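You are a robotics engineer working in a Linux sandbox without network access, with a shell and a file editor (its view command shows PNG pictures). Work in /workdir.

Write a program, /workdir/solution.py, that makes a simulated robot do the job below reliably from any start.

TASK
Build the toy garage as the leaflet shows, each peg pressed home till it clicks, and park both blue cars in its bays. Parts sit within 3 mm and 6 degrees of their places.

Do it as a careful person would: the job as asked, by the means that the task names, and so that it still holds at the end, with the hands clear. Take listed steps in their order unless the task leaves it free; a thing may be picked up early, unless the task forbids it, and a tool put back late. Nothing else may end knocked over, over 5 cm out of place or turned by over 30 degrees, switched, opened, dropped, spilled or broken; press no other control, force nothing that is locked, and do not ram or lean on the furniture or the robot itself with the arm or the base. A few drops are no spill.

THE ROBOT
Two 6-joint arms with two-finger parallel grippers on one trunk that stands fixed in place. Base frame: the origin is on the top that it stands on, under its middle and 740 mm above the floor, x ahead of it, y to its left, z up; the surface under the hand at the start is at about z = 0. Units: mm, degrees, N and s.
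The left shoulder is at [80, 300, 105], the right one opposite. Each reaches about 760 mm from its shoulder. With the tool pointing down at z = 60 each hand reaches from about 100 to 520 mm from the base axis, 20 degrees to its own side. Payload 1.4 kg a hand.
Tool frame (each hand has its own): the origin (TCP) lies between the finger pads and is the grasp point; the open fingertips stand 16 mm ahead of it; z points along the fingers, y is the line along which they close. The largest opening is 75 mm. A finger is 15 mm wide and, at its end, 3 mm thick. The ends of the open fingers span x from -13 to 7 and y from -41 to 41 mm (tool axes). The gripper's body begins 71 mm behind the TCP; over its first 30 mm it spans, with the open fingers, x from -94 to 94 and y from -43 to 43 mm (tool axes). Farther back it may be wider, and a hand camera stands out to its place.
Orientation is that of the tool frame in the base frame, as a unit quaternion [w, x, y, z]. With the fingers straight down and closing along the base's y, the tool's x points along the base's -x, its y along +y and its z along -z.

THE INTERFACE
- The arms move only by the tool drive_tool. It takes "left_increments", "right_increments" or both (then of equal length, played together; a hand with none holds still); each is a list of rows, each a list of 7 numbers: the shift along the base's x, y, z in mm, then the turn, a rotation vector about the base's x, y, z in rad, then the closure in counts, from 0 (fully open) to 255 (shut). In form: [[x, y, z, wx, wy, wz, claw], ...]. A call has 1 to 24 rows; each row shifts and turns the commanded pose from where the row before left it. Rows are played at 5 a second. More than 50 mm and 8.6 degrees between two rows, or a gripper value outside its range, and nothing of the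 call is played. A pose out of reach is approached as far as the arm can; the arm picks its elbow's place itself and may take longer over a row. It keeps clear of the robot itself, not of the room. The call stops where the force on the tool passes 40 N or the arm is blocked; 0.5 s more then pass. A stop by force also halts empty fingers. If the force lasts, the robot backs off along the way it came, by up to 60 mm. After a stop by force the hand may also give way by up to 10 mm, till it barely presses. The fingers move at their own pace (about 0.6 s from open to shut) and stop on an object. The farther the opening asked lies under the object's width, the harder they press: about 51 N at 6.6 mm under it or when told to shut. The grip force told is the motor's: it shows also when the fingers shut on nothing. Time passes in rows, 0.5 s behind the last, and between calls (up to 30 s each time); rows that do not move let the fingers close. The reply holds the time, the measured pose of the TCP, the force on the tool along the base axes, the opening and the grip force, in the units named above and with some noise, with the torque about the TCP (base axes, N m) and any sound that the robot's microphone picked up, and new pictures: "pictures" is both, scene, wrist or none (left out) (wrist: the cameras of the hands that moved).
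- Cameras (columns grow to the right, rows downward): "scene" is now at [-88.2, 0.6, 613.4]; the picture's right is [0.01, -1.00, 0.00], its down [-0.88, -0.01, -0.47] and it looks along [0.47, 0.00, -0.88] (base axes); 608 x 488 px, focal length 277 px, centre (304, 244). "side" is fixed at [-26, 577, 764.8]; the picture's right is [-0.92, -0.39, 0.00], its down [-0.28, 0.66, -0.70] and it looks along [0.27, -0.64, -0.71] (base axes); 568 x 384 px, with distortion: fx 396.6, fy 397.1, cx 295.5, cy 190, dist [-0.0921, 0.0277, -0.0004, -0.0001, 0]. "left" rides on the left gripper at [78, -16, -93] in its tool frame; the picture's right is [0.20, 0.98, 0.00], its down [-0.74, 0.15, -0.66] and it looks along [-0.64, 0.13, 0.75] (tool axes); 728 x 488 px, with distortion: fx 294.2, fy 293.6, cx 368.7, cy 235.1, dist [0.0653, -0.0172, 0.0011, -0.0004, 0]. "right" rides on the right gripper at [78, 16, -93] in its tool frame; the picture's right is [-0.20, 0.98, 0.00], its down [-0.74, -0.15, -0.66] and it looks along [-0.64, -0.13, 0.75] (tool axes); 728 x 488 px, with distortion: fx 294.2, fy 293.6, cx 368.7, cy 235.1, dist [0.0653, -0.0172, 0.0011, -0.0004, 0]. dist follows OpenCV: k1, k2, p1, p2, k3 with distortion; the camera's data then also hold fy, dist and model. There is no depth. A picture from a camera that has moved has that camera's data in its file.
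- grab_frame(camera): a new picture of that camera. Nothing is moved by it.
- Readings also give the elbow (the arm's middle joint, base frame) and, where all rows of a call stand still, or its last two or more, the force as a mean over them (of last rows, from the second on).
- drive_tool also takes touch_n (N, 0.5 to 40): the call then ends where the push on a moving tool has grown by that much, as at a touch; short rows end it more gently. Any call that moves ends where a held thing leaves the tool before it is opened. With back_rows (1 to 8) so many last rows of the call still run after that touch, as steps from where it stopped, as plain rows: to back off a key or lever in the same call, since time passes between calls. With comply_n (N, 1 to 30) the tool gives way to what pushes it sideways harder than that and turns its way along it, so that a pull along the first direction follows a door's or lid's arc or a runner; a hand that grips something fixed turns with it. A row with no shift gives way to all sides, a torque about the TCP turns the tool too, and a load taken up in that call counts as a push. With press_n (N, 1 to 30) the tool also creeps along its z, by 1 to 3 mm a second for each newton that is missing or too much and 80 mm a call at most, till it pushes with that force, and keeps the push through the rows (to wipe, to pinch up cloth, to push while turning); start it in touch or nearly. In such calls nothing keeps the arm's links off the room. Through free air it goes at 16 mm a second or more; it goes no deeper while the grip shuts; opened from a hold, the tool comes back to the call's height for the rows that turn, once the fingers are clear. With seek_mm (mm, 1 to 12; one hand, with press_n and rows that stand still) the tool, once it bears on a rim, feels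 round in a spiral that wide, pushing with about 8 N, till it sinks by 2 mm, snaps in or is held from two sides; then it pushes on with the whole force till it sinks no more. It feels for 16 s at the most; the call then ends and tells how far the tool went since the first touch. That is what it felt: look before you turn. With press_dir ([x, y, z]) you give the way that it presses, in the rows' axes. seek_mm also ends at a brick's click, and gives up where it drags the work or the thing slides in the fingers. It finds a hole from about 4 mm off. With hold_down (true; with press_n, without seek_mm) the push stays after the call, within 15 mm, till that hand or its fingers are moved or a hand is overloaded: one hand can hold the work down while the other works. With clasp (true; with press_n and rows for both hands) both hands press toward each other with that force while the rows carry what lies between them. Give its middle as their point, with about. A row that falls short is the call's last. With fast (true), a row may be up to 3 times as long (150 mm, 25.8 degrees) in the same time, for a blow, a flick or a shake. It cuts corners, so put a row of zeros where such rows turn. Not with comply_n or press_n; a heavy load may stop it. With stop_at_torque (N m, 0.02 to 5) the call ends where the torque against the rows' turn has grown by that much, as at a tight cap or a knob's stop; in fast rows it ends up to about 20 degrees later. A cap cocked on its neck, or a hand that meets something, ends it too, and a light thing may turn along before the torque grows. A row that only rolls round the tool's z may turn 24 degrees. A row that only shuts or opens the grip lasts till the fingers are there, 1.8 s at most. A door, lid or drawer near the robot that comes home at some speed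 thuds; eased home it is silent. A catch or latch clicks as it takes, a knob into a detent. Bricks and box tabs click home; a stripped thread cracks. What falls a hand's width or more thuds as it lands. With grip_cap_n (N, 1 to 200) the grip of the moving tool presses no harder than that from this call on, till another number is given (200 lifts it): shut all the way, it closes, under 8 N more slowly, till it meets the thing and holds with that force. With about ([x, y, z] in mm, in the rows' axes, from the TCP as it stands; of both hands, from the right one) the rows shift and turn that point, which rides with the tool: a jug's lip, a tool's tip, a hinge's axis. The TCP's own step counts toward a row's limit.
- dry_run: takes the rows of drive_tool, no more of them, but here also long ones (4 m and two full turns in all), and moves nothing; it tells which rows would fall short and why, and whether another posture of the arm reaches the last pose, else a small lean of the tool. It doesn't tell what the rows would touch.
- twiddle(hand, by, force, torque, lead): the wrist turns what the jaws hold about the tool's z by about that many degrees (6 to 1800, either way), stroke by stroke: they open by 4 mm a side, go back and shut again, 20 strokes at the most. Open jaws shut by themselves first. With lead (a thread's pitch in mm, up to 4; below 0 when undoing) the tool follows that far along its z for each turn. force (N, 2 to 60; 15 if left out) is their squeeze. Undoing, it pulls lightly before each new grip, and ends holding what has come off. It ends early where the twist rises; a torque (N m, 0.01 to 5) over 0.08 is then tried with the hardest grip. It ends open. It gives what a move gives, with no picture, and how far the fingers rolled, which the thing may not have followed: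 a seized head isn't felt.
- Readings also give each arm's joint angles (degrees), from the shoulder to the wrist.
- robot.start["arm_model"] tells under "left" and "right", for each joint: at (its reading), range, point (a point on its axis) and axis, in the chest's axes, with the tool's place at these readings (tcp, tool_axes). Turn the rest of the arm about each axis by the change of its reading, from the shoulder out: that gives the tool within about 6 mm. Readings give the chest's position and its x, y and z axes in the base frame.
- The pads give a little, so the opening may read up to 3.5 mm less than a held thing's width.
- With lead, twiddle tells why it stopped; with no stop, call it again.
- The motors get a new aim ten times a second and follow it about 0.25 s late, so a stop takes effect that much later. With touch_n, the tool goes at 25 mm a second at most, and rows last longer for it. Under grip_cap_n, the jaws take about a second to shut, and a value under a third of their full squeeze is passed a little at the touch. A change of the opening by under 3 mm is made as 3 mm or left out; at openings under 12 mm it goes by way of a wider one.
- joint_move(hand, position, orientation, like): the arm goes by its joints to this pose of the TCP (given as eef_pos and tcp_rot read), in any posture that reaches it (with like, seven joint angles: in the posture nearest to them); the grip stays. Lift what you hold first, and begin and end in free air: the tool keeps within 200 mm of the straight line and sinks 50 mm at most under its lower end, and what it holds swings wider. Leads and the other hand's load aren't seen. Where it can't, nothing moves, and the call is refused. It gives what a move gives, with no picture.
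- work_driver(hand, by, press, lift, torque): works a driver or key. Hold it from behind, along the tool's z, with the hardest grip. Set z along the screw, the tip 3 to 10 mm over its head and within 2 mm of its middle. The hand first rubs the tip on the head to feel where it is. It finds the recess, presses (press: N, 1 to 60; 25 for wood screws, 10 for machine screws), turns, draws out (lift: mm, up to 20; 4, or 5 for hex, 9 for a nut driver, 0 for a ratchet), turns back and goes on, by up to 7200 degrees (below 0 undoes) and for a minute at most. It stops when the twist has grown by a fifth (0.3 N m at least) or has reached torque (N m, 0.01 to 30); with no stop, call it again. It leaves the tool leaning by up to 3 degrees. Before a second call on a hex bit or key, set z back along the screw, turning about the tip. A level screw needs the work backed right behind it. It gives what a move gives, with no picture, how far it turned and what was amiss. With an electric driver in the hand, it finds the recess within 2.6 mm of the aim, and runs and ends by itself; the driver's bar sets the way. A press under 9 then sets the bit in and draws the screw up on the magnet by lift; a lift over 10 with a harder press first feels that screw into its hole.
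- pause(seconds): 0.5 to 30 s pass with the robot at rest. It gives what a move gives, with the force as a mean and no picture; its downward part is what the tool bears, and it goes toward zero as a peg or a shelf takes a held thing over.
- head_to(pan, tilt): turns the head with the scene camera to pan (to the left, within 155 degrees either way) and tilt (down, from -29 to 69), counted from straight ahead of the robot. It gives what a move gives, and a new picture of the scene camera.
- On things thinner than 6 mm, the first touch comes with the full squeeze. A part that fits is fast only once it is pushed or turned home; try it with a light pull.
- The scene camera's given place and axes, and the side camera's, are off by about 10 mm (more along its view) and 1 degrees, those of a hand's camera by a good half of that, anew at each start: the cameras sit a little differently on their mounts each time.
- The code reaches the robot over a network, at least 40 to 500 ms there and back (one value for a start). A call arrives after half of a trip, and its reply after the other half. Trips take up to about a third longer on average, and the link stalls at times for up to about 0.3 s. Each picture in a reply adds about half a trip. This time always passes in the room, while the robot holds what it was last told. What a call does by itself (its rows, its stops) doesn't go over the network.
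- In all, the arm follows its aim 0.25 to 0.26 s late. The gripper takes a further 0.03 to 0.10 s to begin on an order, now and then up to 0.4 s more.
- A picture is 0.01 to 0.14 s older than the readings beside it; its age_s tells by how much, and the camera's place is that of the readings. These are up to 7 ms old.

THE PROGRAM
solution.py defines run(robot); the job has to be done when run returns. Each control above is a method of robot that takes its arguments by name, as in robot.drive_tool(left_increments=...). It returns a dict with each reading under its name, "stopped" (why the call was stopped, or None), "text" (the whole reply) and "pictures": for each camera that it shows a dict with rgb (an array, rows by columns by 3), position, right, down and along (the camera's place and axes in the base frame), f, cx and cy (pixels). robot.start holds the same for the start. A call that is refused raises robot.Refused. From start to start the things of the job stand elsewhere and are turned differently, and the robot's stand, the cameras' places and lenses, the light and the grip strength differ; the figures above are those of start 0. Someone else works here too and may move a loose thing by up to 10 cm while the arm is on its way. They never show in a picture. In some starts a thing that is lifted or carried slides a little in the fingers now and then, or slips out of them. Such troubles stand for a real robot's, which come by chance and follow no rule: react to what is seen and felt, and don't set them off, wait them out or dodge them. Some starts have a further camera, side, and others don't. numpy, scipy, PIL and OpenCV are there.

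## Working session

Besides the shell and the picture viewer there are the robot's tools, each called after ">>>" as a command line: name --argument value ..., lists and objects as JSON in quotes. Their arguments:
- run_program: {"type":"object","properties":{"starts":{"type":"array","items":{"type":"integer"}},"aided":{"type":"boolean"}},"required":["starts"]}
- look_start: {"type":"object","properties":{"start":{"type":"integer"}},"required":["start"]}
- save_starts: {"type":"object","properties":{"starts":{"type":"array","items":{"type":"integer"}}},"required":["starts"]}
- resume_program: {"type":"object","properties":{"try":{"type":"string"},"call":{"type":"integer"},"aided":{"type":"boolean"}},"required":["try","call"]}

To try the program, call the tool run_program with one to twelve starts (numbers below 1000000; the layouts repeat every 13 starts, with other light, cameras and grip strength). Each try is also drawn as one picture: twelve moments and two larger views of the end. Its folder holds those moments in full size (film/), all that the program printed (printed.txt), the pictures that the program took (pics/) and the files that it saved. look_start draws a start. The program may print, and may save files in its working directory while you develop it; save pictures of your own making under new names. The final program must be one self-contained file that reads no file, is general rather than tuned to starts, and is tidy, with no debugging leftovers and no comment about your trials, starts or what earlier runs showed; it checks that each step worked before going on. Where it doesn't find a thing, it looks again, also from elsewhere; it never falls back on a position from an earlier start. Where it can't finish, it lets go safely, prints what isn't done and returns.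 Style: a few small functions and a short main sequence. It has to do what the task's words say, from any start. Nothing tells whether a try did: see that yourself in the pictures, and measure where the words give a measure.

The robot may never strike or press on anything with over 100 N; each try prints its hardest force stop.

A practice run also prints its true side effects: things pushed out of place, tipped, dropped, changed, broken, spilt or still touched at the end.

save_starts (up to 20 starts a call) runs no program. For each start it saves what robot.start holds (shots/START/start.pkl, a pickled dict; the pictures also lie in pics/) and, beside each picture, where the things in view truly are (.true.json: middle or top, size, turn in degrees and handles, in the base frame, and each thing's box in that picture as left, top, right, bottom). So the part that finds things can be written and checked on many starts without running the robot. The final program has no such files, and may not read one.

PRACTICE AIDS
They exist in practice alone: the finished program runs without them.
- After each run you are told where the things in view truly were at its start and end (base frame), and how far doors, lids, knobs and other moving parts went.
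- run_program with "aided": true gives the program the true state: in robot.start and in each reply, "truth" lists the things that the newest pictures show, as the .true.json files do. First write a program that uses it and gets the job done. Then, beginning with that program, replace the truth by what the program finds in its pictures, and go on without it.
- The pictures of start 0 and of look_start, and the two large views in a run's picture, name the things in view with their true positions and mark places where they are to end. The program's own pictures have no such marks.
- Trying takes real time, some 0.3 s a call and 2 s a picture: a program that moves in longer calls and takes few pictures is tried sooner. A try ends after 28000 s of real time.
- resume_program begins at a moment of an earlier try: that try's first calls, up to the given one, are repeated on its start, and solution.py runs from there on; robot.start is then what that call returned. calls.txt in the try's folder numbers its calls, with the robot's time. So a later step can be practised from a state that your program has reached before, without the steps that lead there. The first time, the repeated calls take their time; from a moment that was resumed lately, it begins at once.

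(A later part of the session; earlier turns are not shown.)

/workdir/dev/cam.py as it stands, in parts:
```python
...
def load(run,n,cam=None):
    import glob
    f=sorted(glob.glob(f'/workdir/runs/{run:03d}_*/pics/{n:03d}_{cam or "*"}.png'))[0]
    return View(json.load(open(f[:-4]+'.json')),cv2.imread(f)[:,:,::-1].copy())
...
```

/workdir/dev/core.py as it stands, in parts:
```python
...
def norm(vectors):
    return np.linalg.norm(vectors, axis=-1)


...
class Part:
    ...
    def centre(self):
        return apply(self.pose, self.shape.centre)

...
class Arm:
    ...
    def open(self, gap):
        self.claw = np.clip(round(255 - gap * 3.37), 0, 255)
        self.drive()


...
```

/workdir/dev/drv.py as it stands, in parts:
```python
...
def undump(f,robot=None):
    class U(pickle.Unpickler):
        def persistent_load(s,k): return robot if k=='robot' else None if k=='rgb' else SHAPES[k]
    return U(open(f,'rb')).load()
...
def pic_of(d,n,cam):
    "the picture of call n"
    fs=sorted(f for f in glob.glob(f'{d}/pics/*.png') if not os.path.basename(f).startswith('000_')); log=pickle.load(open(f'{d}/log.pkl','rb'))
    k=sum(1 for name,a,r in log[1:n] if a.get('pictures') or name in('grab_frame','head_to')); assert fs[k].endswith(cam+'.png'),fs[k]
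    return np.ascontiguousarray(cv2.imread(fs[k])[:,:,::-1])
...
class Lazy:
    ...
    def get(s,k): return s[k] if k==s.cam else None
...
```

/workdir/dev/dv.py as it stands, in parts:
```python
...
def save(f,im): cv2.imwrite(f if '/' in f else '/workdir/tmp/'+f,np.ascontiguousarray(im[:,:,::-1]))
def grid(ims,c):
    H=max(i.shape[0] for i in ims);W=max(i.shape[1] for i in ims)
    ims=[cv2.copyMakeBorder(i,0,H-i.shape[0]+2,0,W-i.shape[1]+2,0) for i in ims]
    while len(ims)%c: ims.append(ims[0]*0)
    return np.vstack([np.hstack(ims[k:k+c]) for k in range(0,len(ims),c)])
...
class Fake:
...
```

View /workdir/runs/018_start0/film.png

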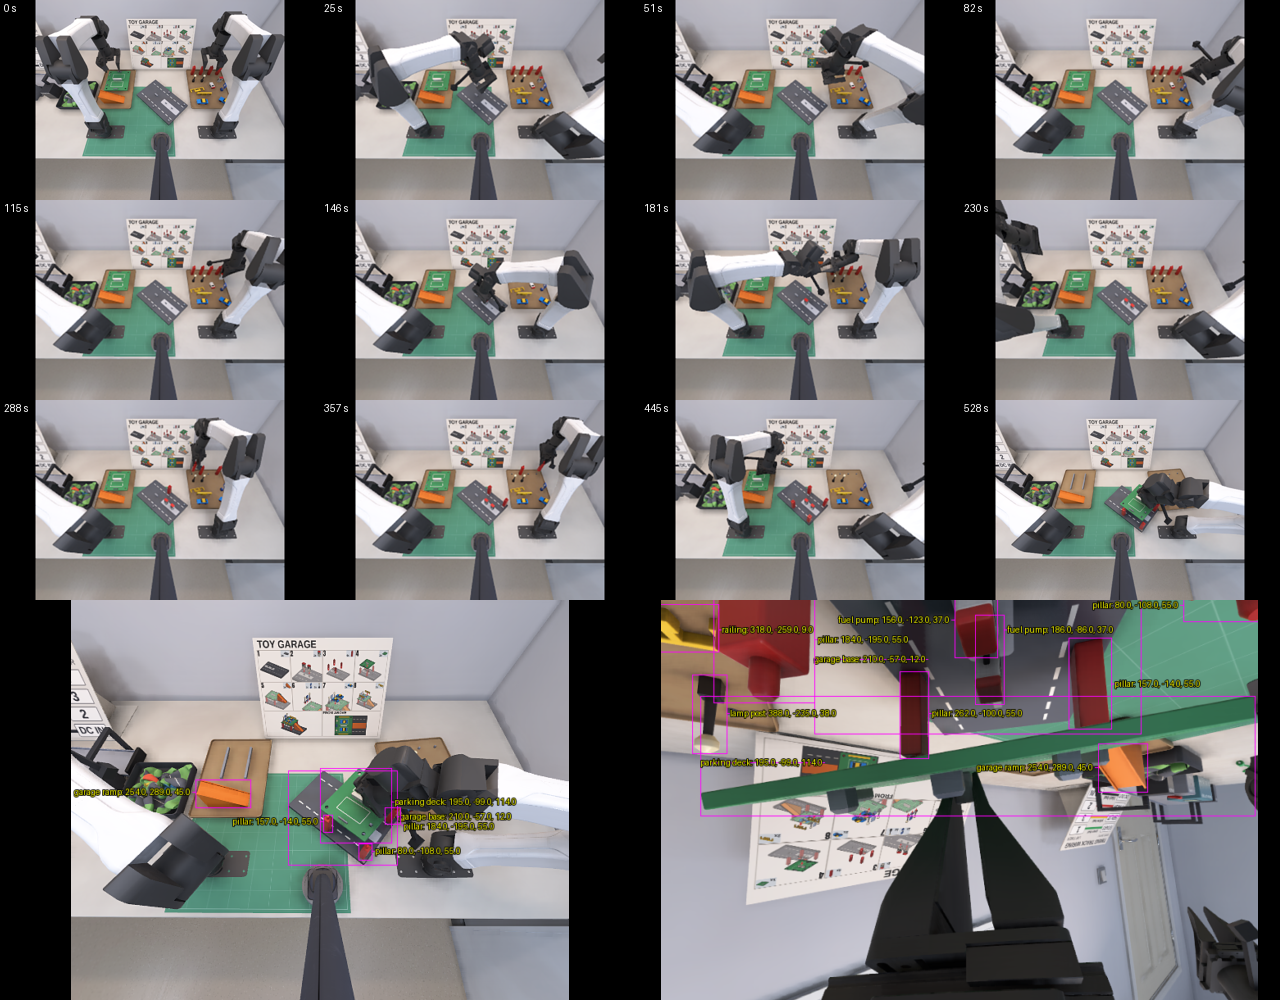

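```bash
cd /workdir; grep -v "track\|truth-mine" runs/018_start0/out.txt | cut -c1-130 | head -120
```

```text
[('base', array([257.,  -7.,  12.])), ('deck', array([406., 288.,  25.])), ('ramp', array([260., 286.,  45.])), ('pillar', array([
== checkpoint 35 pump cpu 17 clock 87.4
pick pump [ 400.44 -401.12   28.23] right 3 [ 0.01 -0.26 -0.97]
    [38] look right [ 0.46  0.   -0.66 -0.03  0.51 -0.03] pillar:0.91/82 pillar:1.00/73 sign:0.98/149 pump:0.91/125 pump:1.00/85
    [40] look right [-0.01 -1.03  0.24  0.01 -0.22  0.08] pillar:0.78/90 pillar:0.98/97 sign:0.99/151 pump:0.85/91 pump:0.99/89
  at grasp [ 0.65  0.2  -0.45 -0.22  0.02 -0.01] [-1.3  0.3  1.5]
  gap 14.5 16 [-1.1  0.9  1.4]
    [44] look right [0 0 0 0 0 0]  slid [-0.26 -0.12  0.35  0.84 -0.09 -0.15]
  direct right [ inf 0.37]
seat right [ 0.17  0.19 -0.97] [  1.12  -0.11  34.17 177.63  -0.05 -23.25]
    [47] look right [ 1.25  0.41 -0.92  0.22  0.26 -0.13] base:0.95/220 slid [-0.22 -0.1   0.41  0.66  0.34 -0.09]
  off [-0.23 -3.68 35.74] [-1.14  0.58 -0.65]
    [49] look right [ 0.18 -1.01 -0.17 -0.   -0.    0.06] base:0.91/222 slid [-0.13 -0.08  0.32  0.51  0.43 -0.09]
  off [ 1.28 -0.01 15.75] [ 0.16 -0.11 -0.21]
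  aimed [0. 0.] [ 1.14  0.06 11.55] [-0.33  0.29 -0.07]
  pecked [ 0.55 -0.65  5.48] [ 0.5 -0.6  0.5]
  jiggled [ 0.26 -0.68  3.79] [-1.1 -0.5 -0.2]
  down [ 0.84 -0.19  2.57] [1.7 1.3 1.6]
  press 10 [ 0.15 -1.12  0.88] [ 1.1 -0.3  8.4]
  press 17 [-0.73 -1.32  0.18] [ 0.9 -0.4 15.7]
    [59] right  {'heard': 'snap'}
  press 22 [-0.75 -1.39 -1.43] [-1.4  1.  19.1]
    [61] look right [ 0.19  0.2   0.08 -0.13  0.11  0.07] base:0.88/220 slid [-0.36 -0.13  0.45  0.55  0.23 -0.16]
  off [0.14 0.37 0.65] [ 0.33 -0.03 -0.15]
== checkpoint 63 pump cpu 18 clock 147.5
pick pump [ 362.34 -343.8    13.56] right 322 [ 0.01 -0.04 -1.  ]
    [66] look right [ 0.91 -0.19 -0.54  0.09  0.03  0.05] pillar:1.00/117 sign:0.99/151 railing:0.94/186 railing:0.96/50 pump:0.98
    [68] look right [ 0.72  0.55 -0.36  0.03  0.1  -0.05] pillar:1.00/62 sign:1.00/152 railing:0.94/178 railing:1.00/44 pump:0.99/
  at grasp [-0.87 -0.42 -0.8   0.37 -0.18  0.82] [-1.6 -0.4  1.2]
  gap 25.9 27 [-0.5  0.5  4. ]
    [74] look right [0 0 0 0 0 0]  slid [ 1.62  0.08  0.9  -0.02 -0.06 -0.21]
  direct right [inf inf]
  via 5.639692565311375 7.044803901253382
hand over 46 [  5.65  17.39 106.07  49.42  58.51  65.53]
    [76] look right [0 0 0 0 0 0]  slid [ 1.15 -0.15  1.64  0.03  0.96 -0.14]
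    [80] look left [ 0.43 -2.19  3.58 -1.02  0.2   0.81] pump:0.92/72
    [82] look left [-1.39  0.53  0.13 -0.13  0.03 -0.24] pump:0.79/75
  at grasp [ 0.81  0.68  0.13  0.37 -0.07 -0.08] [-1.3  0.6  0.1]
  gap 14.5 16 [-1.   0.5  0. ]
    [89] look left [0 0 0 0 0 0]  slid [-0.95  0.07 -0.19  0.01 -0.34 -0.81]
  direct left [ inf 0.43]
seat left [-0.18 -0.18 -0.97] [ -1.65  -0.05  33.47   1.16 165.34   0.16]
    [93] look left [-0.5  -0.05  0.02  0.08  0.33  0.07] base:0.93/166 pump:0.87/75 slid [-1.22  0.14  0.19  0.17 -0.05 -0.56]
  off [-0.87 -1.04 34.42] [-0.68 -1.3  -0.35]
    [95] look left [ 0.83  0.42 -0.01 -0.03  0.12 -0.03] base:0.82/171 pump:0.33/85 slid [-1.09  0.09 -0.06  0.18 -0.41 -0.41]
  off [ 3.3  -1.15 14.61] [-0.38 -0.14  0.13]
  aimed [0. 0.] [-0.03 -0.97 13.01] [-0.14  0.89  1.34]
  pecked [-0.61 -0.36  4.57] [-1.2  0.3  0.6]
  down [-0.18 -0.44  2.39] [ 1.2 -1.3  2. ]
  press 10 [-0.02  0.32  1.03] [0.  0.3 9.3]
  press 17 [0.26 0.73 0.29] [ 0.  -0.8 16.7]
    [103] left  {'heard': 'snap'}
  press 22 [-0.01  2.02 -1.54] [ 0.5  0.4 22.1]
    [105] look left [ 0.63 -0.21  0.01 -0.04 -0.09 -0.03] base:0.88/166 pump:0.73/86 slid [-0.61  0.   -0.47  0.32 -0.31 -0.37]
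  off [0.08 0.5  0.88] [-0.1   0.21  0.1 ]
== checkpoint 107 pillar cpu 22 clock 224.8
pick pillar [ 469.   -343.64   45.31] right 234 [ 0.26 -0.01 -0.97]
    [112] look right [ 0.91  0.66 -1.86 -0.11 -0.18 -0.13] pillar:1.00/72 pillar:0.99/113 pillar:1.00/74 pillar:1.00/114 lamp:1.00
    [114] look right [ 0.78 -0.88  0.45 -0.04 -0.14  0.23] pillar:1.00/73 pillar:1.00/112 pillar:0.97/74 pillar:0.93/102 lamp:0.83
  at grasp [ 0.59 -1.    0.64 -0.16  0.14  0.22] [-2.6 -0.3 -0.8]
  gap 17.0 18 [-3.   0.5 -0.1]
    [119] look right [0 0 0 0 0 0]  slid [ 1.01 -0.21 -1.77 -0.08 -0.84 -0.12]
  direct right [1.46 0.41 1.36  inf]
seat right [ 0.17  0.17 -0.97] [  0.21  -0.63  55.43 119.91 119.64 -14.95]
    [121] look right [ 0.53  0.78  0.35 -0.37  0.12  0.  ] base:0.98/162 pump:0.82/104 slid [ 1.15 -0.2  -1.83 -0.15 -0.98 -0.1 ]
  off [-0.25 -0.01 34.89] [-0.02  1.28  0.65]
    [123] look right [ 0.39 -0.77  0.49 -0.07  0.2   0.03] base:0.96/159 pump:0.75/142 slid [ 1.13 -0.19 -1.86 -0.22 -0.75 -0.05]
  off [ 0.07 -2.71 13.54] [-0.58  0.47 -0.11]
  aimed [ 0. -0.] [ 1.29  0.62 13.18] [ 0.12  0.36 -0.37]
  pecked [0.26 0.36 4.66] [-0.5 -0.4  0.8]
  down [0.93 0.2  0.72] [1.4 1.2 0. ]
  press 10 [ 0.14 -0.09 -0.87] [2.  1.2 9.8]
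    [131] right  {'heard': 'snap'}
  press 17 [-0.26  0.05 -2.67] [ 1.2  0.9 16.7]
    [133] look right [-0.03  0.05 -0.57  0.09 -0.1  -0.07] base:0.98/153 pump:0.77/152 slid [ 1.09 -0.16 -1.8  -0.31  0.09  0.12]
  off [ 0.09  0.21 -0.5 ] [-0.16  0.72 -0.01]
== checkpoint 135 pillar cpu 23 clock 272.8
pick pillar [ 469.13 -225.08   45.28] right 234 [ 0.26 -0.02 -0.97]
    [138] look right [ 1.44  1.25 -1.97  0.21 -0.32 -0.29] pillar:0.99/113 pillar:1.00/74 lamp:0.98/111 lamp:0.96/74
    [140] look right [ 0.37 -0.74  0.52  0.2  -0.13 -0.03] pillar:1.00/113 pillar:1.00/73 lamp:0.98/118 lamp:0.93/85
  at grasp [ 0.15 -0.08 -0.07  0.03 -0.37  0.04] [-0.1  0.2  0.9]
  gap 17.2 18 [-1.2 -0.4  1.1]
    [145] look right [0 0 0 0 0 0]  slid [ 0.75 -0.21 -1.1   0.74 -0.36 -0.41]
  direct right [0.87 0.31 1.12  inf]
seat right [ 0.17  0.19 -0.97] [  0.22  -0.23  56.03 119.46 118.81 -14.48]
    [147] look right [ 0.62 -0.5   0.72 -0.37  0.21  0.13] base:0.93/227 pump:0.82/131 pump:0.92/65 slid [ 0.83 -0.2  -1.1   0.56 
  off [ 4.38 -1.09 40.85] [ 0.18  1.54 -1.26]
    [149] look right [ 0.38  0.51  0.16 -0.14  0.09 -0.05] base:0.82/235 pillar:1.00/30 pump:0.85/125 pump:0.91/58 slid [ 0.79 -0.
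  off [ 0.71  1.26 17.18] [ 0.36  0.08 -0.36]
  aimed [0. 0.] [ 0.34  0.59 13.05] [-0.5   0.87  0.6 ]
  pecked [-0.52 -0.72  2.24] [-0.3 -0.4 -0.7]
  down [0.08 0.28 2.04] [1.6 1.4 0.3]
  press 10 [-1.18 -0.54 -0.24] [ 0.4 -0.3  8.6]
  press 17 [-1.78 -0.74 -1.03] [ 0.4 -0.2 14.8]
    [157] right  {'heard': 'snap'}
  press 22 [-1.72 -1.31 -2.22] [ 1.   1.2 18.8]
    [159] look right [-0.07 -0.65 -0.1   0.08 -0.04  0.06] base:0.76/233 pillar:1.00/34 pump:0.83/150 pump:0.91/54 slid [ 0.99 -0.
  off [-0.59 -0.87 -0.59] [-0.22  0.79 -0.12]
== checkpoint 161 pillar cpu 25 clock 311.8
pick pillar [ 466.66 -403.45   46.44] right 330 [ 0.26  0.   -0.97]
    [164] look right [ 0.89 -4.49 -1.17 -0.46 -0.02  0.09] pillar:1.00/73 pillar:0.96/116
    [166] look right [-0.25  0.2   1.   -0.2  -0.1  -0.01] pillar:0.97/72 pillar:0.18/116
a pillar is not where it was
  search [ 460.   -305.24   15.  ] 1 {'pillar': 1} 0
  search [ 467.1  -284.68   45.27] 1 {'pillar': 1} 1
pick pillar [ 465.36 -405.79   47.75] right 330 [ 0.28 -0.01 -0.96]
    [176] look right [ 1.63 -3.99 -1.58 -0.28 -0.29 -0.19] pillar:0.97/73 pillar:0.97/116
    [178] look right [-0.14  0.29  1.27 -0.39 -0.31 -0.08] pillar:0.97/72 pillar:0.98/116
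  at grasp [-0.29  0.94  0.26  0.04 -0.3   0.01] [-1.9 -0.3 -0.7]
  gap 17.1 18 [-3.6  0.2 -0.2]
    [183] look right [0 0 0 0 0 0]  slid [ 2.78  0.05 -1.77 -0.4  -2.27  0.13]
  direct right [0.47 0.83  inf  inf]
seat right [ 0.16  0.15 -0.98] [  2.32  -0.05  55.78  -0.12 167.27  -0.62]
    [186] look right [-0.67  1.77 -0.06 -0.05  0.15 -0.05] base:0.89/134 pillar:0.90/116 pump:0.95/132 slid [ 2.9   0.11 -1.99 -0.
  off [ 2.82  7.03 34.1 ] [-0.98  1.05  0.37]
    [188] look right [ 0.29 -1.58  1.12  0.14  0.1   0.02] base:0.94/163 pillar:0.85/117 pump:0.91/65 pump:0.72/152 slid [ 2.88  0
  off [ 1.27 -0.94 12.  ] [-0.39  0.31 -0.52]
  aimed [-0. -0.] [ 1.64  3.33 15.38] [0.32 0.41 0.7 ]
  pecked [0.99 2.03 8.31] [-0.3 -2.2  2. ]
  jiggled [1.36 1.93 8.31] [-0.2 -1.7  3.2]
```

```bash
cd /workdir; grep -v "track" runs/018_start2/out.txt | sed 's/ slid.*//' | cut -c1-130 | grep -v "look " | head -250
```

```text
[('base', array([390., 198.,  12.])), ('deck', array([394., 498.,  25.])), ('ramp', array([245., 522.,  28.])), ('pillar', array([
== checkpoint 46 pump cpu 19 clock 140.5
pick pump [ 385.75 -115.34   12.4 ] right 238 [ 0.01  0.27 -0.96]
  at grasp [ 0.55  0.05  0.54  0.12 -0.01  0.39] [ 0.4 -0.8  0.1]
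  gap 21.1 22 [-0.2 -0.4  2.6]
      truth-mine (base frame) [-3.73 -2.55 -2.76] yaw -81.0 tilt 88
  direct right [inf inf]
  via 5.3361549885399535 6.422537390984951
hand over 46 [ 41.62   2.56 105.62  38.97  30.26 -60.02]
      truth-mine (base frame) [-3.24 -2.13 -0.37] yaw -67.0 tilt 63
  at grasp [-0.27 -0.92 -0.25  0.96 -0.4   0.35] [ 0.1  0.  -0.6]
  gap 15.0 16 [-0.1 -0.5  0.1]
      truth-mine (base frame) [-1.59  2.61 -2.52] yaw -68.0 tilt 63
  direct left [0.52 0.47]
seat left [ 0.03  0.28 -0.96] [  0.09  -0.21  38.12   0.18 163.79   0.8 ]
      truth-mine (base frame) [-0.04  0.54 -0.45] yaw -1.0 tilt 0
  off [ 5.84 -2.98 38.95] [ 0.36 -0.49 -0.45]
      truth-mine (base frame) [-0.51  0.08 -0.35] yaw 0.0 tilt 1
  off [ 6.42 -0.94 15.86] [-0.79 -1.01 -0.3 ]
  aimed [-0.  0.] [ 1.06 -0.33 12.72] [-0.71 -0.67  1.33]
  pecked [0.31 0.01 3.96] [-1.1  0.4  0. ]
  down [1.27 0.33 2.37] [1.3 0.1 2.3]
  press 10 [0.5  0.23 0.22] [0.1 0.1 7.9]
  press 17 [ 0.34  0.04 -0.97] [-1.1 -0.4 14.1]
    [85] left  {'heard': 'snap'}
  press 22 [-0.17  0.12 -2.23] [-1.  -0.3 19.7]
      truth-mine (base frame) [-0.5   0.75  0.02] yaw 0.0 tilt 1
  off [0.4  0.51 0.48] [ 0.18 -0.12 -0.02]
== checkpoint 89 pump cpu 22 clock 246.3
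pick pump [ 413.55 -209.     14.33] right 238 [ 0.29 -0.07 -0.95]
  at grasp [ 2.78 -0.93 -1.2   0.15  0.59 -0.22] [-2.8 -0.5  2.1]
  gap 24.3 22 [-3.  -1.6  2.7]
      truth-mine (base frame) [-2.44 -4.12 -0.53] yaw 190.0 tilt 90
  direct right [inf inf]
  via 5.3365658042256126 6.543365043486489
hand over 46 [ 57.28   2.71 102.22  40.32   1.81 -22.06]
      truth-mine (base frame) [-2.4  -2.17 -1.18] yaw 263.0 tilt 74
  at grasp [ 0.37 -0.24 -0.5  -0.05 -0.03 -0.31] [0.1 0.6 1.8]
  gap 14.4 16 [-0.1  1.   0.7]
      truth-mine (base frame) [-2.35  0.22  0.16] yaw 263.0 tilt 75
  direct left [0.34 0.34]
seat left [ 0.02  0.26 -0.97] [ -0.68  -0.31  33.71   0.41 164.93   0.9 ]
      truth-mine (base frame) [-0.8  -0.46 -0.5 ] yaw -1.0 tilt 2
  off [ 4.97 -1.77 38.01] [-0.77 -1.96 -0.73]
      truth-mine (base frame) [-0.85 -0.56 -0.66] yaw -1.0 tilt 0
  off [ 3.38 -0.53 14.16] [ 0.02 -0.25 -0.01]
  aimed [-0. -0.] [ 0.61  0.   11.44] [0.08 0.08 1.44]
  pecked [-0.11 -0.68  3.64] [-1.2  0.4 -0.2]
  down [ 0.4  -0.41  2.83] [ 1.9 -0.8  2.3]
  press 10 [-0.1  -0.52  1.17] [ 0.2 -0.5  9. ]
  press 17 [-0.6  -0.64  0.1 ] [-0.2  0.5 13.6]
    [127] left  {'heard': 'snap'}
  press 22 [-0.66 -0.79 -1.38] [-0.3 -0.2 20. ]
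      truth-mine (base frame) [-0.92  0.11 -0.01] yaw -1.0 tilt 0
  off [-0.06 -0.54  0.51] [-0.   -0.82 -0.07]
== checkpoint 131 pillar cpu 25 clock 339.2
pick pillar [464.77 -10.61  45.93] left 42 [ 0.02 -0.5  -0.87]
  at grasp [ 1.05 -0.68  0.4  -0.15 -0.5   0.1 ] [-0.9  0.6  0. ]
  gap 17.3 18 [-0.8 -0.4 -0.2]
a pillar is not where it was
  search [460.    -9.88  15.  ] 1 {'pillar': 1} 0
  search [475.33 -26.94  27.  ] 1 {'pillar': 1} 9
pick pillar [465.84 -67.18  44.8 ] left 230 [-0.   -0.71 -0.71]
a pillar is not where it was
  search [460.   -89.88  15.  ] 1 {'pillar': 1} 0
  search [476.   -25.16  21.33] 1 {'pillar': 1} 3
pick pillar [ 467.28 -128.57   45.68] left 291 [ 0.02 -0.71 -0.7 ]
a pillar is not where it was
  search [ 460.   -129.88   15.  ] 1 {'pillar': 1} 0
  search [ 562.95 -161.15    8.18] 1 {'pillar': 1} 3
pick pillar [ 563.23 -161.07    8.27] right 61 [ 0.15  0.21 -0.97]
  at grasp [-1.37 -1.87 -1.19  0.55 -0.02  0.5 ] [4.  0.5 4.4]
  gap 17.3 18 [0.5 0.3 3.5]
      truth-mine (base frame) [-2.65 -3.35  0.53] yaw 67.0 tilt 91
  direct right [inf inf inf inf]
  via 6.165480287165264 7.673607471458612
hand over 330 [ 42.3    7.04  96.27  54.52  30.69 -17.52]
      truth-mine (base frame) [ 2.41 -0.82  0.37] yaw 78.0 tilt 78
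  at grasp [ 1.45  0.15 -0.2  -0.22  0.05 -0.15] [-1.3  1.2  0.3]
  gap 17.0 18 [-0.9  2.5 -0.4]
      truth-mine (base frame) [ 3.63 -0.88 -1.23] yaw 79.0 tilt 77
  direct left [ inf 0.47 2.13  inf]
seat left [ 0.25 -0.03 -0.97] [ -0.57  -0.37  55.64   0.1  165.55   0.3 ]
      truth-mine (base frame) [-1.77  1.51  1.71] yaw 90.0 tilt 1
  off [  6.58 -14.21  26.39] [-1.87 -3.55 -0.59]
      truth-mine (base frame) [-1.87  1.18  2.11] yaw 90.0 tilt 3
  off [-1.5   1.34 14.9 ] [ 0.54 -0.36  0.71]
  aimed [-0. -0.] [-0.86 -0.31 13.07] [ 0.11 -0.19 -0.07]
  pecked [-1.49 -0.43  8.5 ] [-2.5  0.1  1.4]
  jiggled [-1.48 -0.21  8.46] [-1.8 -0.2  2.6]
      truth-mine (base frame) [-1.9   1.62  1.47] yaw 90.0 tilt 4
  off [-1.62  0.44  8.54] [ 0.63  0.61 -0.25]
      truth-mine (base frame) [-1.62  1.57  1.22] yaw 90.0 tilt 4
  off [-1.66  0.35 13.78] [ 0.13  0.77 -0.07]
  aimed [ 0.54 -0.05] [ 1.28  0.2  13.01] [ 0.17  0.77 -0.38]
  pecked [0.77 0.3  8.33] [-1.2  0.2  2.5]
  jiggled [0.82 0.27 8.28] [-1.9 -0.7  3.5]
      truth-mine (base frame) [-1.52  0.88  1.09] yaw 89.0 tilt 5
  off [0.67 0.8  8.93] [ 0.73  1.29 -0.42]
      truth-mine (base frame) [-0.92  1.6   1.09] yaw 89.0 tilt 5
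  off [-0.58  1.2  13.94] [ 0.31  2.15 -0.45]
  aimed [ 0.36 -0.39] [ 0.62 -0.36 12.21] [-0.02  2.25  0.89]
  pecked [ 0.86 -0.73  4.01] [-1.6 -0.4  0.5]
  down [ 1.01 -1.2   1.78] [ 1.7 -0.3  1.9]
  press 10 [ 0.07 -0.64 -1.34] [-2.3 -0.4  7.4]
  press 17 [-0.18 -0.87 -2.89] [-0.1 -0.2 13.6]
    [247] left  {'heard': 'snap'}
  press 22 [-0.03 -1.08 -4.43] [ 0.1  0.2 17.2]
      truth-mine (base frame) [ 1.18  0.84 -0.91] yaw 89.0 tilt 3
  off [0.67 0.51 0.92] [ 0.79  0.48 -0.21]
== checkpoint 251 pillar cpu 35 clock 634.5
pick pillar [ 466.53 -182.42   50.9 ] left 88 [ 0.56 -0.43 -0.71]
a pillar is not where it was
  search [ 460.   -169.88   15.  ] 1 {'pillar': 1} 0
  search [ 420.   -249.88   15.  ] 1 {'pillar': 1} 0
  search [479.82 -68.8   11.58] 1 {'pillar': 1} 1
pick pillar [ 449.29 -104.24   15.55] right 245 [ 0.01  0.51 -0.86]
  at grasp [ 0.58 -0.62 -1.09  0.4   0.07  0.25] [-0.7  0.6 -0.2]
  gap 17.3 18 [ 0.2 -0.2  0.1]
      truth-mine (base frame) [-3.17 -7.18 -0.63] yaw 94.0 tilt 90
  direct right [inf inf inf inf]
  via 15.623798102066154 16.947010614983586
hand over 19 [  9.05  18.73 103.95  44.46  58.25  49.49]
      truth-mine (base frame) [-0.64 -1.15 -1.03] yaw 155.0 tilt 100
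  at grasp [-0.26  0.55  0.55 -0.45 -0.41 -0.32] [ 0.9 -0.5  0.1]
  gap 17.3 18 [0.1 0.  0. ]
      truth-mine (base frame) [-0.21  1.58 -1.61] yaw 155.0 tilt 100
  direct left [inf inf inf inf]
  via 10.637768848281429 12.368050337315347
hand over 293 [-43.79   6.   116.65  -9.95 -36.31  -4.22]
      truth-mine (base frame) [ 1.46  0.53 -2.77] yaw -46.0 tilt 83
  at grasp [-0.01 -0.89  0.67 -0.18  0.21 -0.05] [-0.7 -0.6  0.7]
  gap 17.0 18 [-0.8  0.2  0.3]
      truth-mine (base frame) [ 0.64  1.14 -3.34] yaw -46.0 tilt 84
  direct right [5.18  inf  inf  inf]
seat right [ 0.12  0.86 -0.5 ] [   1.56   -0.1    55.85 -155.75   -0.2    90.08]
      truth-mine (base frame) [ 0.62 -0.36 -0.34] yaw 89.0 tilt 2
  off [ 3.36  0.87 44.38] [ 2.53  1.08 -1.39]
      truth-mine (base frame) [ 1.07 -0.59  0.2 ] yaw 89.0 tilt 0
  off [0.28 0.88 8.8 ] [-0.79  0.17  0.32]
  aimed [-0.  0.] [ 0.32  0.61 11.98] [-0.71  0.66 -0.6 ]
  pecked [-0.22  0.19  9.11] [-2.  -2.1  1.2]
  jiggled [0.3  0.11 6.7 ] [-0.7 -0.3  1.7]
      truth-mine (base frame) [ 1.56 -1.38 -0.12] yaw 88.0 tilt 1
  off [0.57 0.01 6.13] [-1.14  0.93 -1.15]
  down [0.93 0.39 2.55] [1.7 1.  3.2]
  press 10 [-0.03 -1.57 -2.61] [ 0.4  1.1 10.5]
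    [324] right stopped in row 4 (right hand): the arm was blocked {'heard': 'snap'}
the right arm was stopped: stopped in row 4 (right hand): the arm was blocked; the commanded pose is now the measured one
  direct right [4.78  inf  inf  inf]
seat right [ 0.12  0.86 -0.49] [   1.78   -0.12   66.63 -155.52   -0.41   90.45]
      truth-mine (base frame) [-2.87  1.58 -5.05] yaw 90.0 tilt 3
  off [0.44 0.06 0.43] [-0.68  0.48  0.  ]
      truth-mine (base frame) [-0.71  1.83 -4.07] yaw 89.0 tilt 3
  off [ 0.37 -0.02  0.44] [-0.76  0.53  0.03]
  aimed [-0. -0.] [-1.58 -3.63  2.84] [-1.71  0.35 -0.35]
  pecked [-2.21 -3.96  1.06] [-1.  -1.5 -1.2]
  down [-0.96 -1.5  -1.15] [2.7 2.2 2.5]
  press 10 [-2.07 -3.78 -6.67] [-1.2  0.7  9.4]
    [338] right stopped in row 4 (right hand): the arm was blocked {}
the right arm was stopped: stopped in row 4 (right hand): the arm was blocked; the commanded pose is now the measured one
  direct right [4.78  inf  inf  inf]
seat right [ 0.12  0.86 -0.49] [  1.93  -0.15  66.6  155.37   0.16 -90.77]
      truth-mine (base frame) [-17.77   1.64 -33.8 ] yaw 90.0 tilt 6
a base is not where it was
the base is not to be seen
  direct right [4.92  inf  inf  inf]
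seat right [ 0.13  0.86 -0.5 ] [  2.2   -0.13  66.58 155.48  -0.   -90.34]
      truth-mine (base frame) [-28.09  16.44 -16.35] yaw 89.0 tilt 3
a base is not where it was
Traceback (most recent call last):
  File "/workdir/dev/drv.py", line 38, in wrap
    try: body(robot)
         ~~~~^^^^^^^
  File "solution.py", line 6, in body
    core.dbg_mark(bench,shape.name); persist(bench,shape,seat)
                                     ~~~~~~~^^^^^^^^^^^^^^^^^^
  File "/workdir/dev/core.py", line 1638, in persist
    recover(bench, trouble)
    ~~~~~~~^^^^^^^^^^^^^^^^
  File "/workdir/dev/core.py", line 1596, in recover
    refind_base(bench)
    ~~~~~~~~~~~^^^^^^^
  File "/workdir/dev/core.py", line 1572, in refind_base
    found = candidates(views, BASE, base.centre - 220, base.centre + 220, 0)
  File "/workdir/dev/core.py", line 815, in candidates
    k = k[np.argsort(-(tinted / (seen + 1))[k])[:2500]]
                      ~~~~~~~~~~~~~~~~~~~~~^^^
TypeError: 'float' object is not subscriptable

cpu 42.153557078 353
```

```bash
cd /workdir; awk '/checkpoint 131/{f=1} f' runs/018_start2/out.txt | cut -c1-220 | head -50; ls runs/018_start2 | head -100 | tr '\n' ' '
```

```text
== checkpoint 131 pillar cpu 25 clock 339.2
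pick pillar [464.77 -10.61  45.93] left 42 [ 0.02 -0.5  -0.87]
      track pillar 46 [0.56 0.38 0.41]
    [135] look left [-6.55 11.05  6.37  1.27  0.01 -0.67] pillar:0.00/12 pillar:0.56/91 pillar:0.07/27 lamp:0.99/123 lamp:0.97/104
      track pillar 48 [0.13 0.62 0.67]
    [137] look left [ 0.24 -0.13  0.39  0.09  0.3   0.21] pillar:0.00/0 pillar:0.67/52 pillar:0.00/14 lamp:0.98/89 lamp:1.00/53
  at grasp [ 1.05 -0.68  0.4  -0.15 -0.5   0.1 ] [-0.9  0.6  0. ]
  gap 17.3 18 [-0.8 -0.4 -0.2]
      track pillar 42 [0.23 0.24 0.17]
a pillar is not where it was
  search [460.    -9.88  15.  ] 1 {'pillar': 1} 0
  search [475.33 -26.94  27.  ] 1 {'pillar': 1} 9
pick pillar [465.84 -67.18  44.8 ] left 230 [-0.   -0.71 -0.71]
      track pillar 100 [0.13 0.36 0.23]
    [168] look left [-5.71 10.17  7.15 -0.3  -0.02 -0.93] pillar:0.00/15 pillar:0.36/110 pillar:0.00/18 lamp:0.96/52 lamp:0.98/123 pillar:0.05/59
a pillar is not where it was
  search [460.   -89.88  15.  ] 1 {'pillar': 1} 0
  search [476.   -25.16  21.33] 1 {'pillar': 1} 3
pick pillar [ 467.28 -128.57   45.68] left 291 [ 0.02 -0.71 -0.7 ]
      track pillar 91 [0.03 0.15 0.24]
    [182] look left [ 1.55 -0.03  4.13  0.19  0.8   0.18] pillar:0.24/66 pillar:0.02/47 lamp:0.03/64 pillar:0.55/51 pillar:1.00/33
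a pillar is not where it was
  search [ 460.   -129.88   15.  ] 1 {'pillar': 1} 0
  search [ 562.95 -161.15    8.18] 1 {'pillar': 1} 3
pick pillar [ 563.23 -161.07    8.27] right 61 [ 0.15  0.21 -0.97]
      track pillar 95 [0.95 0.97 0.95]
    [193] look right [ 2.06 -1.09  1.72 -0.26 -0.9   0.66] pillar:0.10/115 pillar:0.69/36 pillar:0.95/63
      track pillar 64 [0.98 0.98 0.98]
    [195] look right [-0.3  -0.2  -0.89  0.23  0.3  -0.56] pillar:0.07/95 pillar:0.00/0 pillar:0.98/65
  at grasp [-1.37 -1.87 -1.19  0.55 -0.02  0.5 ] [4.  0.5 4.4]
  gap 17.3 18 [0.5 0.3 3.5]
      track pillar 59 [0.82 0.83 0.81]
    [203] look right [0 0 0 0 0 0]  slid [ 0.52 -0.36 -1.36 -0.13  1.32  0.28]
      truth-mine (base frame) [-2.65 -3.35  0.53] yaw 67.0 tilt 91
  direct right [inf inf inf inf]
  via 6.165480287165264 7.673607471458612
hand over 330 [ 42.3    7.04  96.27  54.52  30.69 -17.52]
      track pillar 60 [0.88 0.87 0.88]
    [205] look right [0 0 0 0 0 0]  slid [ 0.47 -0.31 -1.42 -0.07  1.41  0.16]
      truth-mine (base frame) [ 2.41 -0.82  0.37] yaw 78.0 tilt 78
    [208] look left [-0.8   0.26 -3.88 -1.08 -0.01  0.15] pillar:0.95/65
    [210] look left [ 1.3  -1.32 -2.13  0.25 -1.13 -0.13] pillar:0.97/74
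  at grasp [ 1.45  0.15 -0.2  -0.22  0.05 -0.15] [-1.3  1.2  0.3]
  gap 17.0 18 [-0.9  2.5 -0.4]
      track pillar 74 [0.93 0.92 0.92]
    [218] look left [0 0 0 0 0 0]  slid [-0.11  0.38 -1.27  0.2  -0.55 -0.09]
      truth-mine (base frame) [ 3.63 -0.88 -1.23] yaw 79.0 tilt 77
  direct left [ inf 0.47 2.13  inf]
seat left [ 0.25 -0.03 -0.97] [ -0.57  -0.37  55.64   0.1  165.55   0.3 ]
      track pillar 74 [0.92 0.97 0.97]
calls.txt cp0046.pkl cp0089.pkl cp0131.pkl cp0251.pkl film film.png log.pkl out.txt pics printed.txt s0049.pkl s0051.pkl s0055.pkl s0057.pkl s0060.pkl s0062.pkl s0071.pkl s0074.pkl s0076.pkl s0087.pkl s0093.pkl s0095.pkl s0102.pkl s0104.pkl s0107.pkl s0109.pkl s0114.pkl s0118.pkl s0120.pkl s0129.pkl s0135.pkl s0137.pkl s0145.pkl s0168.pkl s0182.pkl s0193.pkl s0195.pkl s0203.pkl s0205.pkl s0208.pkl s0210.pkl s0218.pkl s0221.pkl s0223.pkl s0230.pkl s0232.pkl s0239.pkl s0241.pkl s0249.pkl s0254.pkl s0268.pkl s0270.pkl s0277.pkl s0279.pkl s0283.pkl s0285.pkl s0291.pkl s0294.pkl s0297.pkl s0299.pkl s0308.pkl s0312.pkl s0314.pkl s0321.pkl s0328.pkl s0330.pkl s0342.pkl s0351.pkl solution.py v0049.jpg v0051.jpg v0055.jpg v0057.jpg v0060.jpg v0062.jpg v0071.jpg v0074.jpg v0076.jpg v0087.jpg v0093.jpg v0095.jpg v0102.jpg v0104.jpg v0107.jpg v0109.jpg v0114.jpg v0118.jpg v0120.jpg v0129.jpg v0135.jpg v0137.jpg v0168.jpg v0182.jpg v0193.jpg v0195.jpg v0203.jpg v0205.jpg v0208.jpg v0210.jpg 
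```

View /workdir/runs/018_start2/film.png

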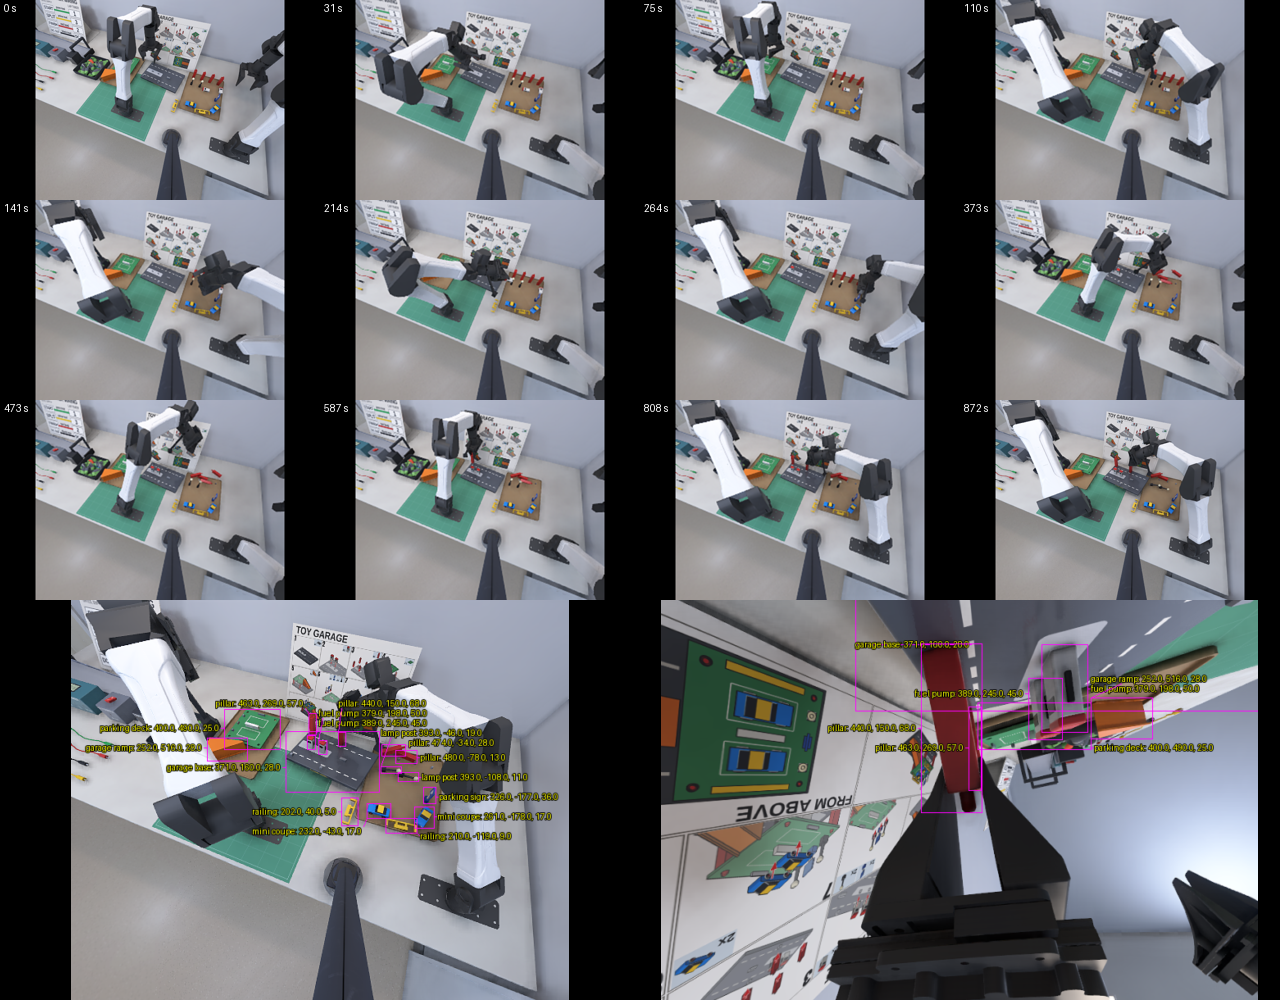

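```bash
cd /workdir/dev; cat > t_a.py <<'E'
from drv import *
d='../runs/018_start2'
ims=[cv2.imread(f'{d}/v{n:04d}.jpg')[:,:,::-1] for n in (135,137)]+[pic_of(d,145,'left')]+[cv2.imread(f'{d}/v0168.jpg')[:,:,::-1]]
save('a.png',grid(ims,2))
b=undump(f'{d}/cp0131.pkl',Fake(None))
for a in b.arms: print(a.errors)
print([(p.shape.name,p.centre.round()) for p in b.parts])
E
python t_a.py
```

```text
[ 7.45  5.81 -3.01  0.07 -1.13  0.    0.28  0.69  0.19  2.37  0.24 -0.7   0.11  0.12 -0.28  0.1  -0.09 -0.05]
[ 6.24  0.97 -0.66 -0.21 -0.58  0.    0.12  0.59 -0.34  1.44  1.1  -0.32 -0.04 -0.01 -0.18  0.03 -0.03  0.01]
[('base', array([390., 198.,  12.])), ('deck', array([394., 498.,  25.])), ('ramp', array([245., 522.,  28.])), ('pillar', array([ 468., -128.,   45.])), ('pillar', array([465., -11.,  46.])), ('pillar', array([466., -67.,  45.])), ('pillar', array([ 466., -184.,   48.])), ('car', array([ 264., -191.,   16.])), ('car', array([239., -46.,  16.])), ('sign', array([ 331., -188.,   36.])), ('railing', array([200.,  45.,   4.])), ('railing', array([ 220., -122.,    8.])), ('pump', array([402., 282.,  37.])), ('pump', array([395., 235.,  37.])), ('lamp', array([400., -11.,  38.])), ('lamp', array([400., -70.,  38.]))]
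```

View /workdir/tmp/a.png

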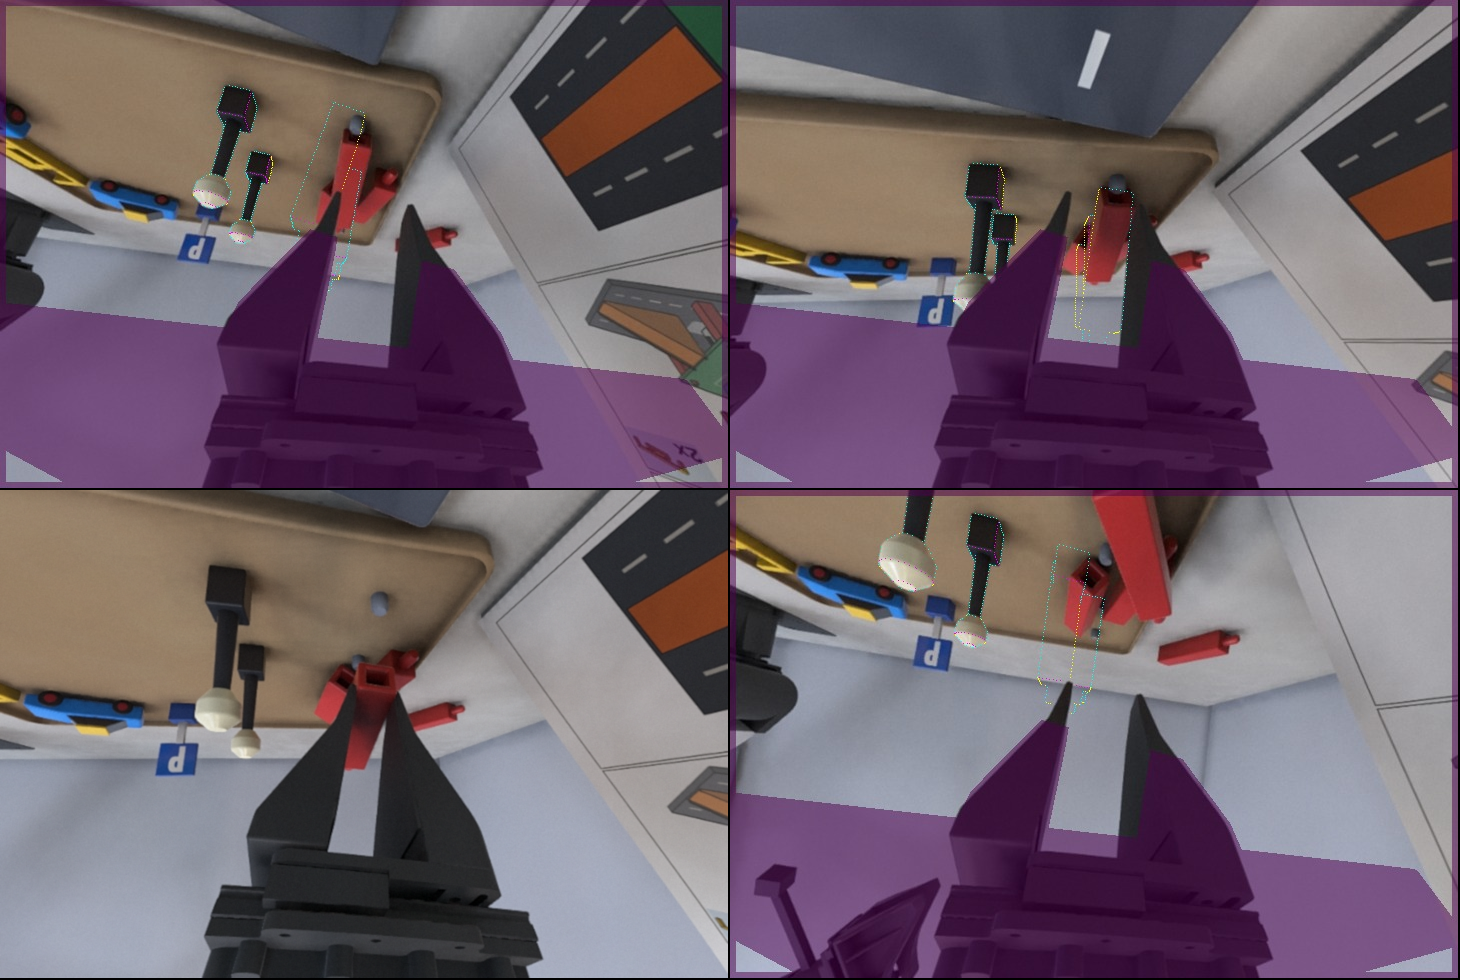

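```bash
cd /workdir/dev; cat > moved.py <<'E'
from drv import *
d=sys.argv[1]
log=pickle.load(open(f'{d}/log.pkl','rb'))
last={}
for n,(name,k,r) in enumerate(log):
    for t in r.get('truth') or []:
        key=t.get('id') or t['name']
        c=[p for p in last.get(key,[]) if norm(np.array(p['centre'])-t['centre'])<2 and abs(p['tilt']-t['tilt'])<4]
        if not c:
            if n and (len(sys.argv)<3 or sys.argv[2] in t['name']): print(n,round(r['clock']),t['name'],t['centre'],t['yaw'],t['tilt'])
            last.setdefault(key,[]).append(t)
E
python moved.py ../runs/018_start2 pillar | head -20; python - <<'E'
import pickle
log=pickle.load(open('/workdir/runs/018_start2/log.pkl','rb'))
print(log[0][2]['truth'][6])
for n in range(88,136):
    name,k,r=log[n]
    h='left' if 'left_increments' in k else 'right'
    print(n,h,len(k[h+'_increments']),r['clock'],r[h+'_eef_pos'],r[h+'_ft_force'],r.get('heard'))
E
```

```text
101 276 pillar [465.0, -12.0, 49.0] -90.0 6
101 276 pillar [465.0, -70.0, 55.0] -90.0 6
101 276 pillar [465.0, -128.0, 61.0] -90.0 6
101 276 pillar [466.0, -186.0, 67.0] -90.0 6
103 283 pillar [456.0, -47.0, 28.0] -91.0 67
103 283 pillar [449.0, -111.0, 16.0] -3.0 90
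103 283 pillar [480.0, -76.0, 13.0] -103.0 90
103 283 pillar [561.0, -168.0, 9.0] -29.0 90
144 367 pillar [454.0, -46.0, 58.0] -72.0 68
147 373 pillar [471.0, -36.0, 60.0] -64.0 68
148 375 pillar [470.0, -36.0, 40.0] -64.0 68
151 380 pillar [471.0, -37.0, 37.0] -63.0 68
153 384 pillar [474.0, -33.0, 28.0] -100.0 79
201 529 pillar [559.0, -166.0, 9.0] -31.0 90
202 531 pillar [558.0, -166.0, 45.0] -31.0 91
204 537 pillar [282.0, 3.0, 141.0] -20.0 78
216 561 pillar [287.0, 1.0, 140.0] -19.0 77
220 574 pillar [484.0, 290.0, 83.0] -8.0 1
222 578 pillar [479.0, 304.0, 71.0] -8.0 3
224 581 pillar [482.0, 303.0, 69.0] -9.0 3
{'name': 'pillar', 'centre': [465.0, -18.0, 45.0], 'size': [18.0, 18.0, 82.0], 'yaw': -90.0, 'tilt': 0, 'foot_top_z': [4.0, 86.0]}
88 left 1 243.9 [406.7, 272.4, 53.8] [-1.4, -0.1, -0.5] None
89 left 7 246.3 [405.4, 253.6, 108.9] [-0.7, 0.4, -1.7] None
90 left 17 250.9 [221.9, 491.1, 321.5] [-0.5, -0.9, -0.1] None
91 right 1 252.0 [310.8, -298.5, 326.0] [-0.5, 0.4, 0.1] None
92 right 12 255.4 [375.6, -210.0, 84.3] [-0.4, -0.5, -0.1] None
93 right 1 256.5 [375.6, -210.0, 84.3] [-0.4, 0.3, 0.2] None
94 right 6 259.0 [389.0, -210.7, 42.6] [1.0, -0.1, 0.6] None
95 right 1 260.2 [389.0, -210.7, 42.5] [0.4, 0.1, 0.9] None
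96 right 5 262.4 [387.2, -209.8, 43.1] [0.1, 0.8, -0.6] None
97 right 4 264.2 [389.0, -214.6, 24.2] [-0.5, 1.0, 3.8] None
98 right 5 266.1 [389.3, -213.8, 24.8] [-0.9, -0.7, 0.5] None
99 right 5 268.0 [389.6, -213.4, 24.5] [-2.8, -0.5, 2.1] None
100 right 1 273.9 [393.3, -213.6, 24.7] [-3.0, -1.6, 2.7] None
101 right 6 276.0 [394.1, -212.2, 52.6] [0.5, 0.4, -4.5] None
102 right 1 277.1 [394.1, -212.2, 52.8] [-0.5, 0.3, -4.5] None
103 right 20 283.0 [279.6, 19.5, 138.5] [-2.3, -1.4, -1.6] None
104 right 1 284.1 [279.6, 19.6, 138.6] [-0.8, -1.3, -1.0] None
105 left 1 285.5 [222.0, 491.4, 321.5] [0.3, -0.6, -0.9] None
106 left 22 290.8 [286.8, 106.1, 145.9] [0.7, 0.6, 0.5] None
107 left 1 292.0 [286.7, 106.1, 145.9] [0.0, 0.1, 0.2] None
108 left 6 294.5 [285.1, 66.0, 138.7] [-0.1, 0.8, 0.7] None
109 left 1 295.6 [285.2, 66.0, 138.7] [0.3, 1.2, 1.4] None
110 left 4 297.6 [284.9, 47.0, 135.1] [0.1, 0.6, 1.8] None
111 left 1 298.9 [284.8, 46.9, 135.2] [-0.1, 1.0, 0.7] None
112 right 1 300.2 [280.9, 19.8, 139.8] [-0.8, -0.1, 0.6] None
113 right 7 302.6 [266.7, -9.1, 192.5] [-1.3, 0.5, -1.2] None
114 left 1 303.7 [285.0, 46.7, 134.7] [0.0, 0.8, 1.5] None
115 right 16 308.1 [312.1, -297.6, 328.3] [-0.2, -1.4, -1.0] None
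116 left 24 313.9 [407.8, 219.2, 87.4] [-2.0, 0.7, -0.9] None
117 left 3 315.4 [403.1, 221.7, 87.1] [-1.8, -0.3, -1.2] None
118 left 1 316.5 [403.2, 221.7, 87.2] [-0.9, 0.5, -0.6] None
119 left 5 318.8 [402.3, 222.4, 62.4] [0.4, -0.2, 0.1] None
120 left 1 320.0 [402.3, 222.4, 62.1] [0.7, 0.4, 0.9] None
121 left 5 322.2 [398.5, 223.8, 59.3] [0.2, 0.7, 0.2] None
122 left 5 324.1 [399.9, 223.7, 59.3] [0.0, 0.6, 0.4] None
123 left 7 326.4 [399.8, 223.2, 51.3] [-1.2, 0.4, -0.2] None
124 left 3 327.9 [399.4, 224.1, 50.8] [1.9, -0.8, 2.3] None
125 left 3 329.3 [398.9, 223.4, 49.1] [0.2, -0.5, 9.0] None
126 left 3 330.8 [398.5, 223.1, 48.0] [-0.2, 0.5, 13.6] None
127 left 3 332.5 [398.5, 223.0, 46.5] [-0.3, -0.2, 20.0] snap
128 left 3 334.0 [399.4, 223.1, 49.3] [-1.2, -1.0, 3.5] None
129 left 1 335.1 [399.4, 223.1, 49.4] [-0.3, 0.2, 0.4] None
130 left 1 336.8 [399.4, 222.8, 49.5] [0.5, -0.3, 0.6] None
131 left 7 339.2 [396.1, 207.7, 102.2] [-1.0, 0.4, -0.6] None
132 left 1 340.6 [396.2, 206.7, 102.8] [0.2, 0.2, -0.2] None
133 left 24 346.6 [456.0, 28.7, 85.6] [-3.3, 1.0, -0.8] None
134 left 6 348.8 [466.9, 10.0, 84.8] [-1.7, 1.2, -0.3] None
135 left 1 350.0 [466.9, 9.9, 84.8] [-1.4, -0.2, -0.8] None
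```

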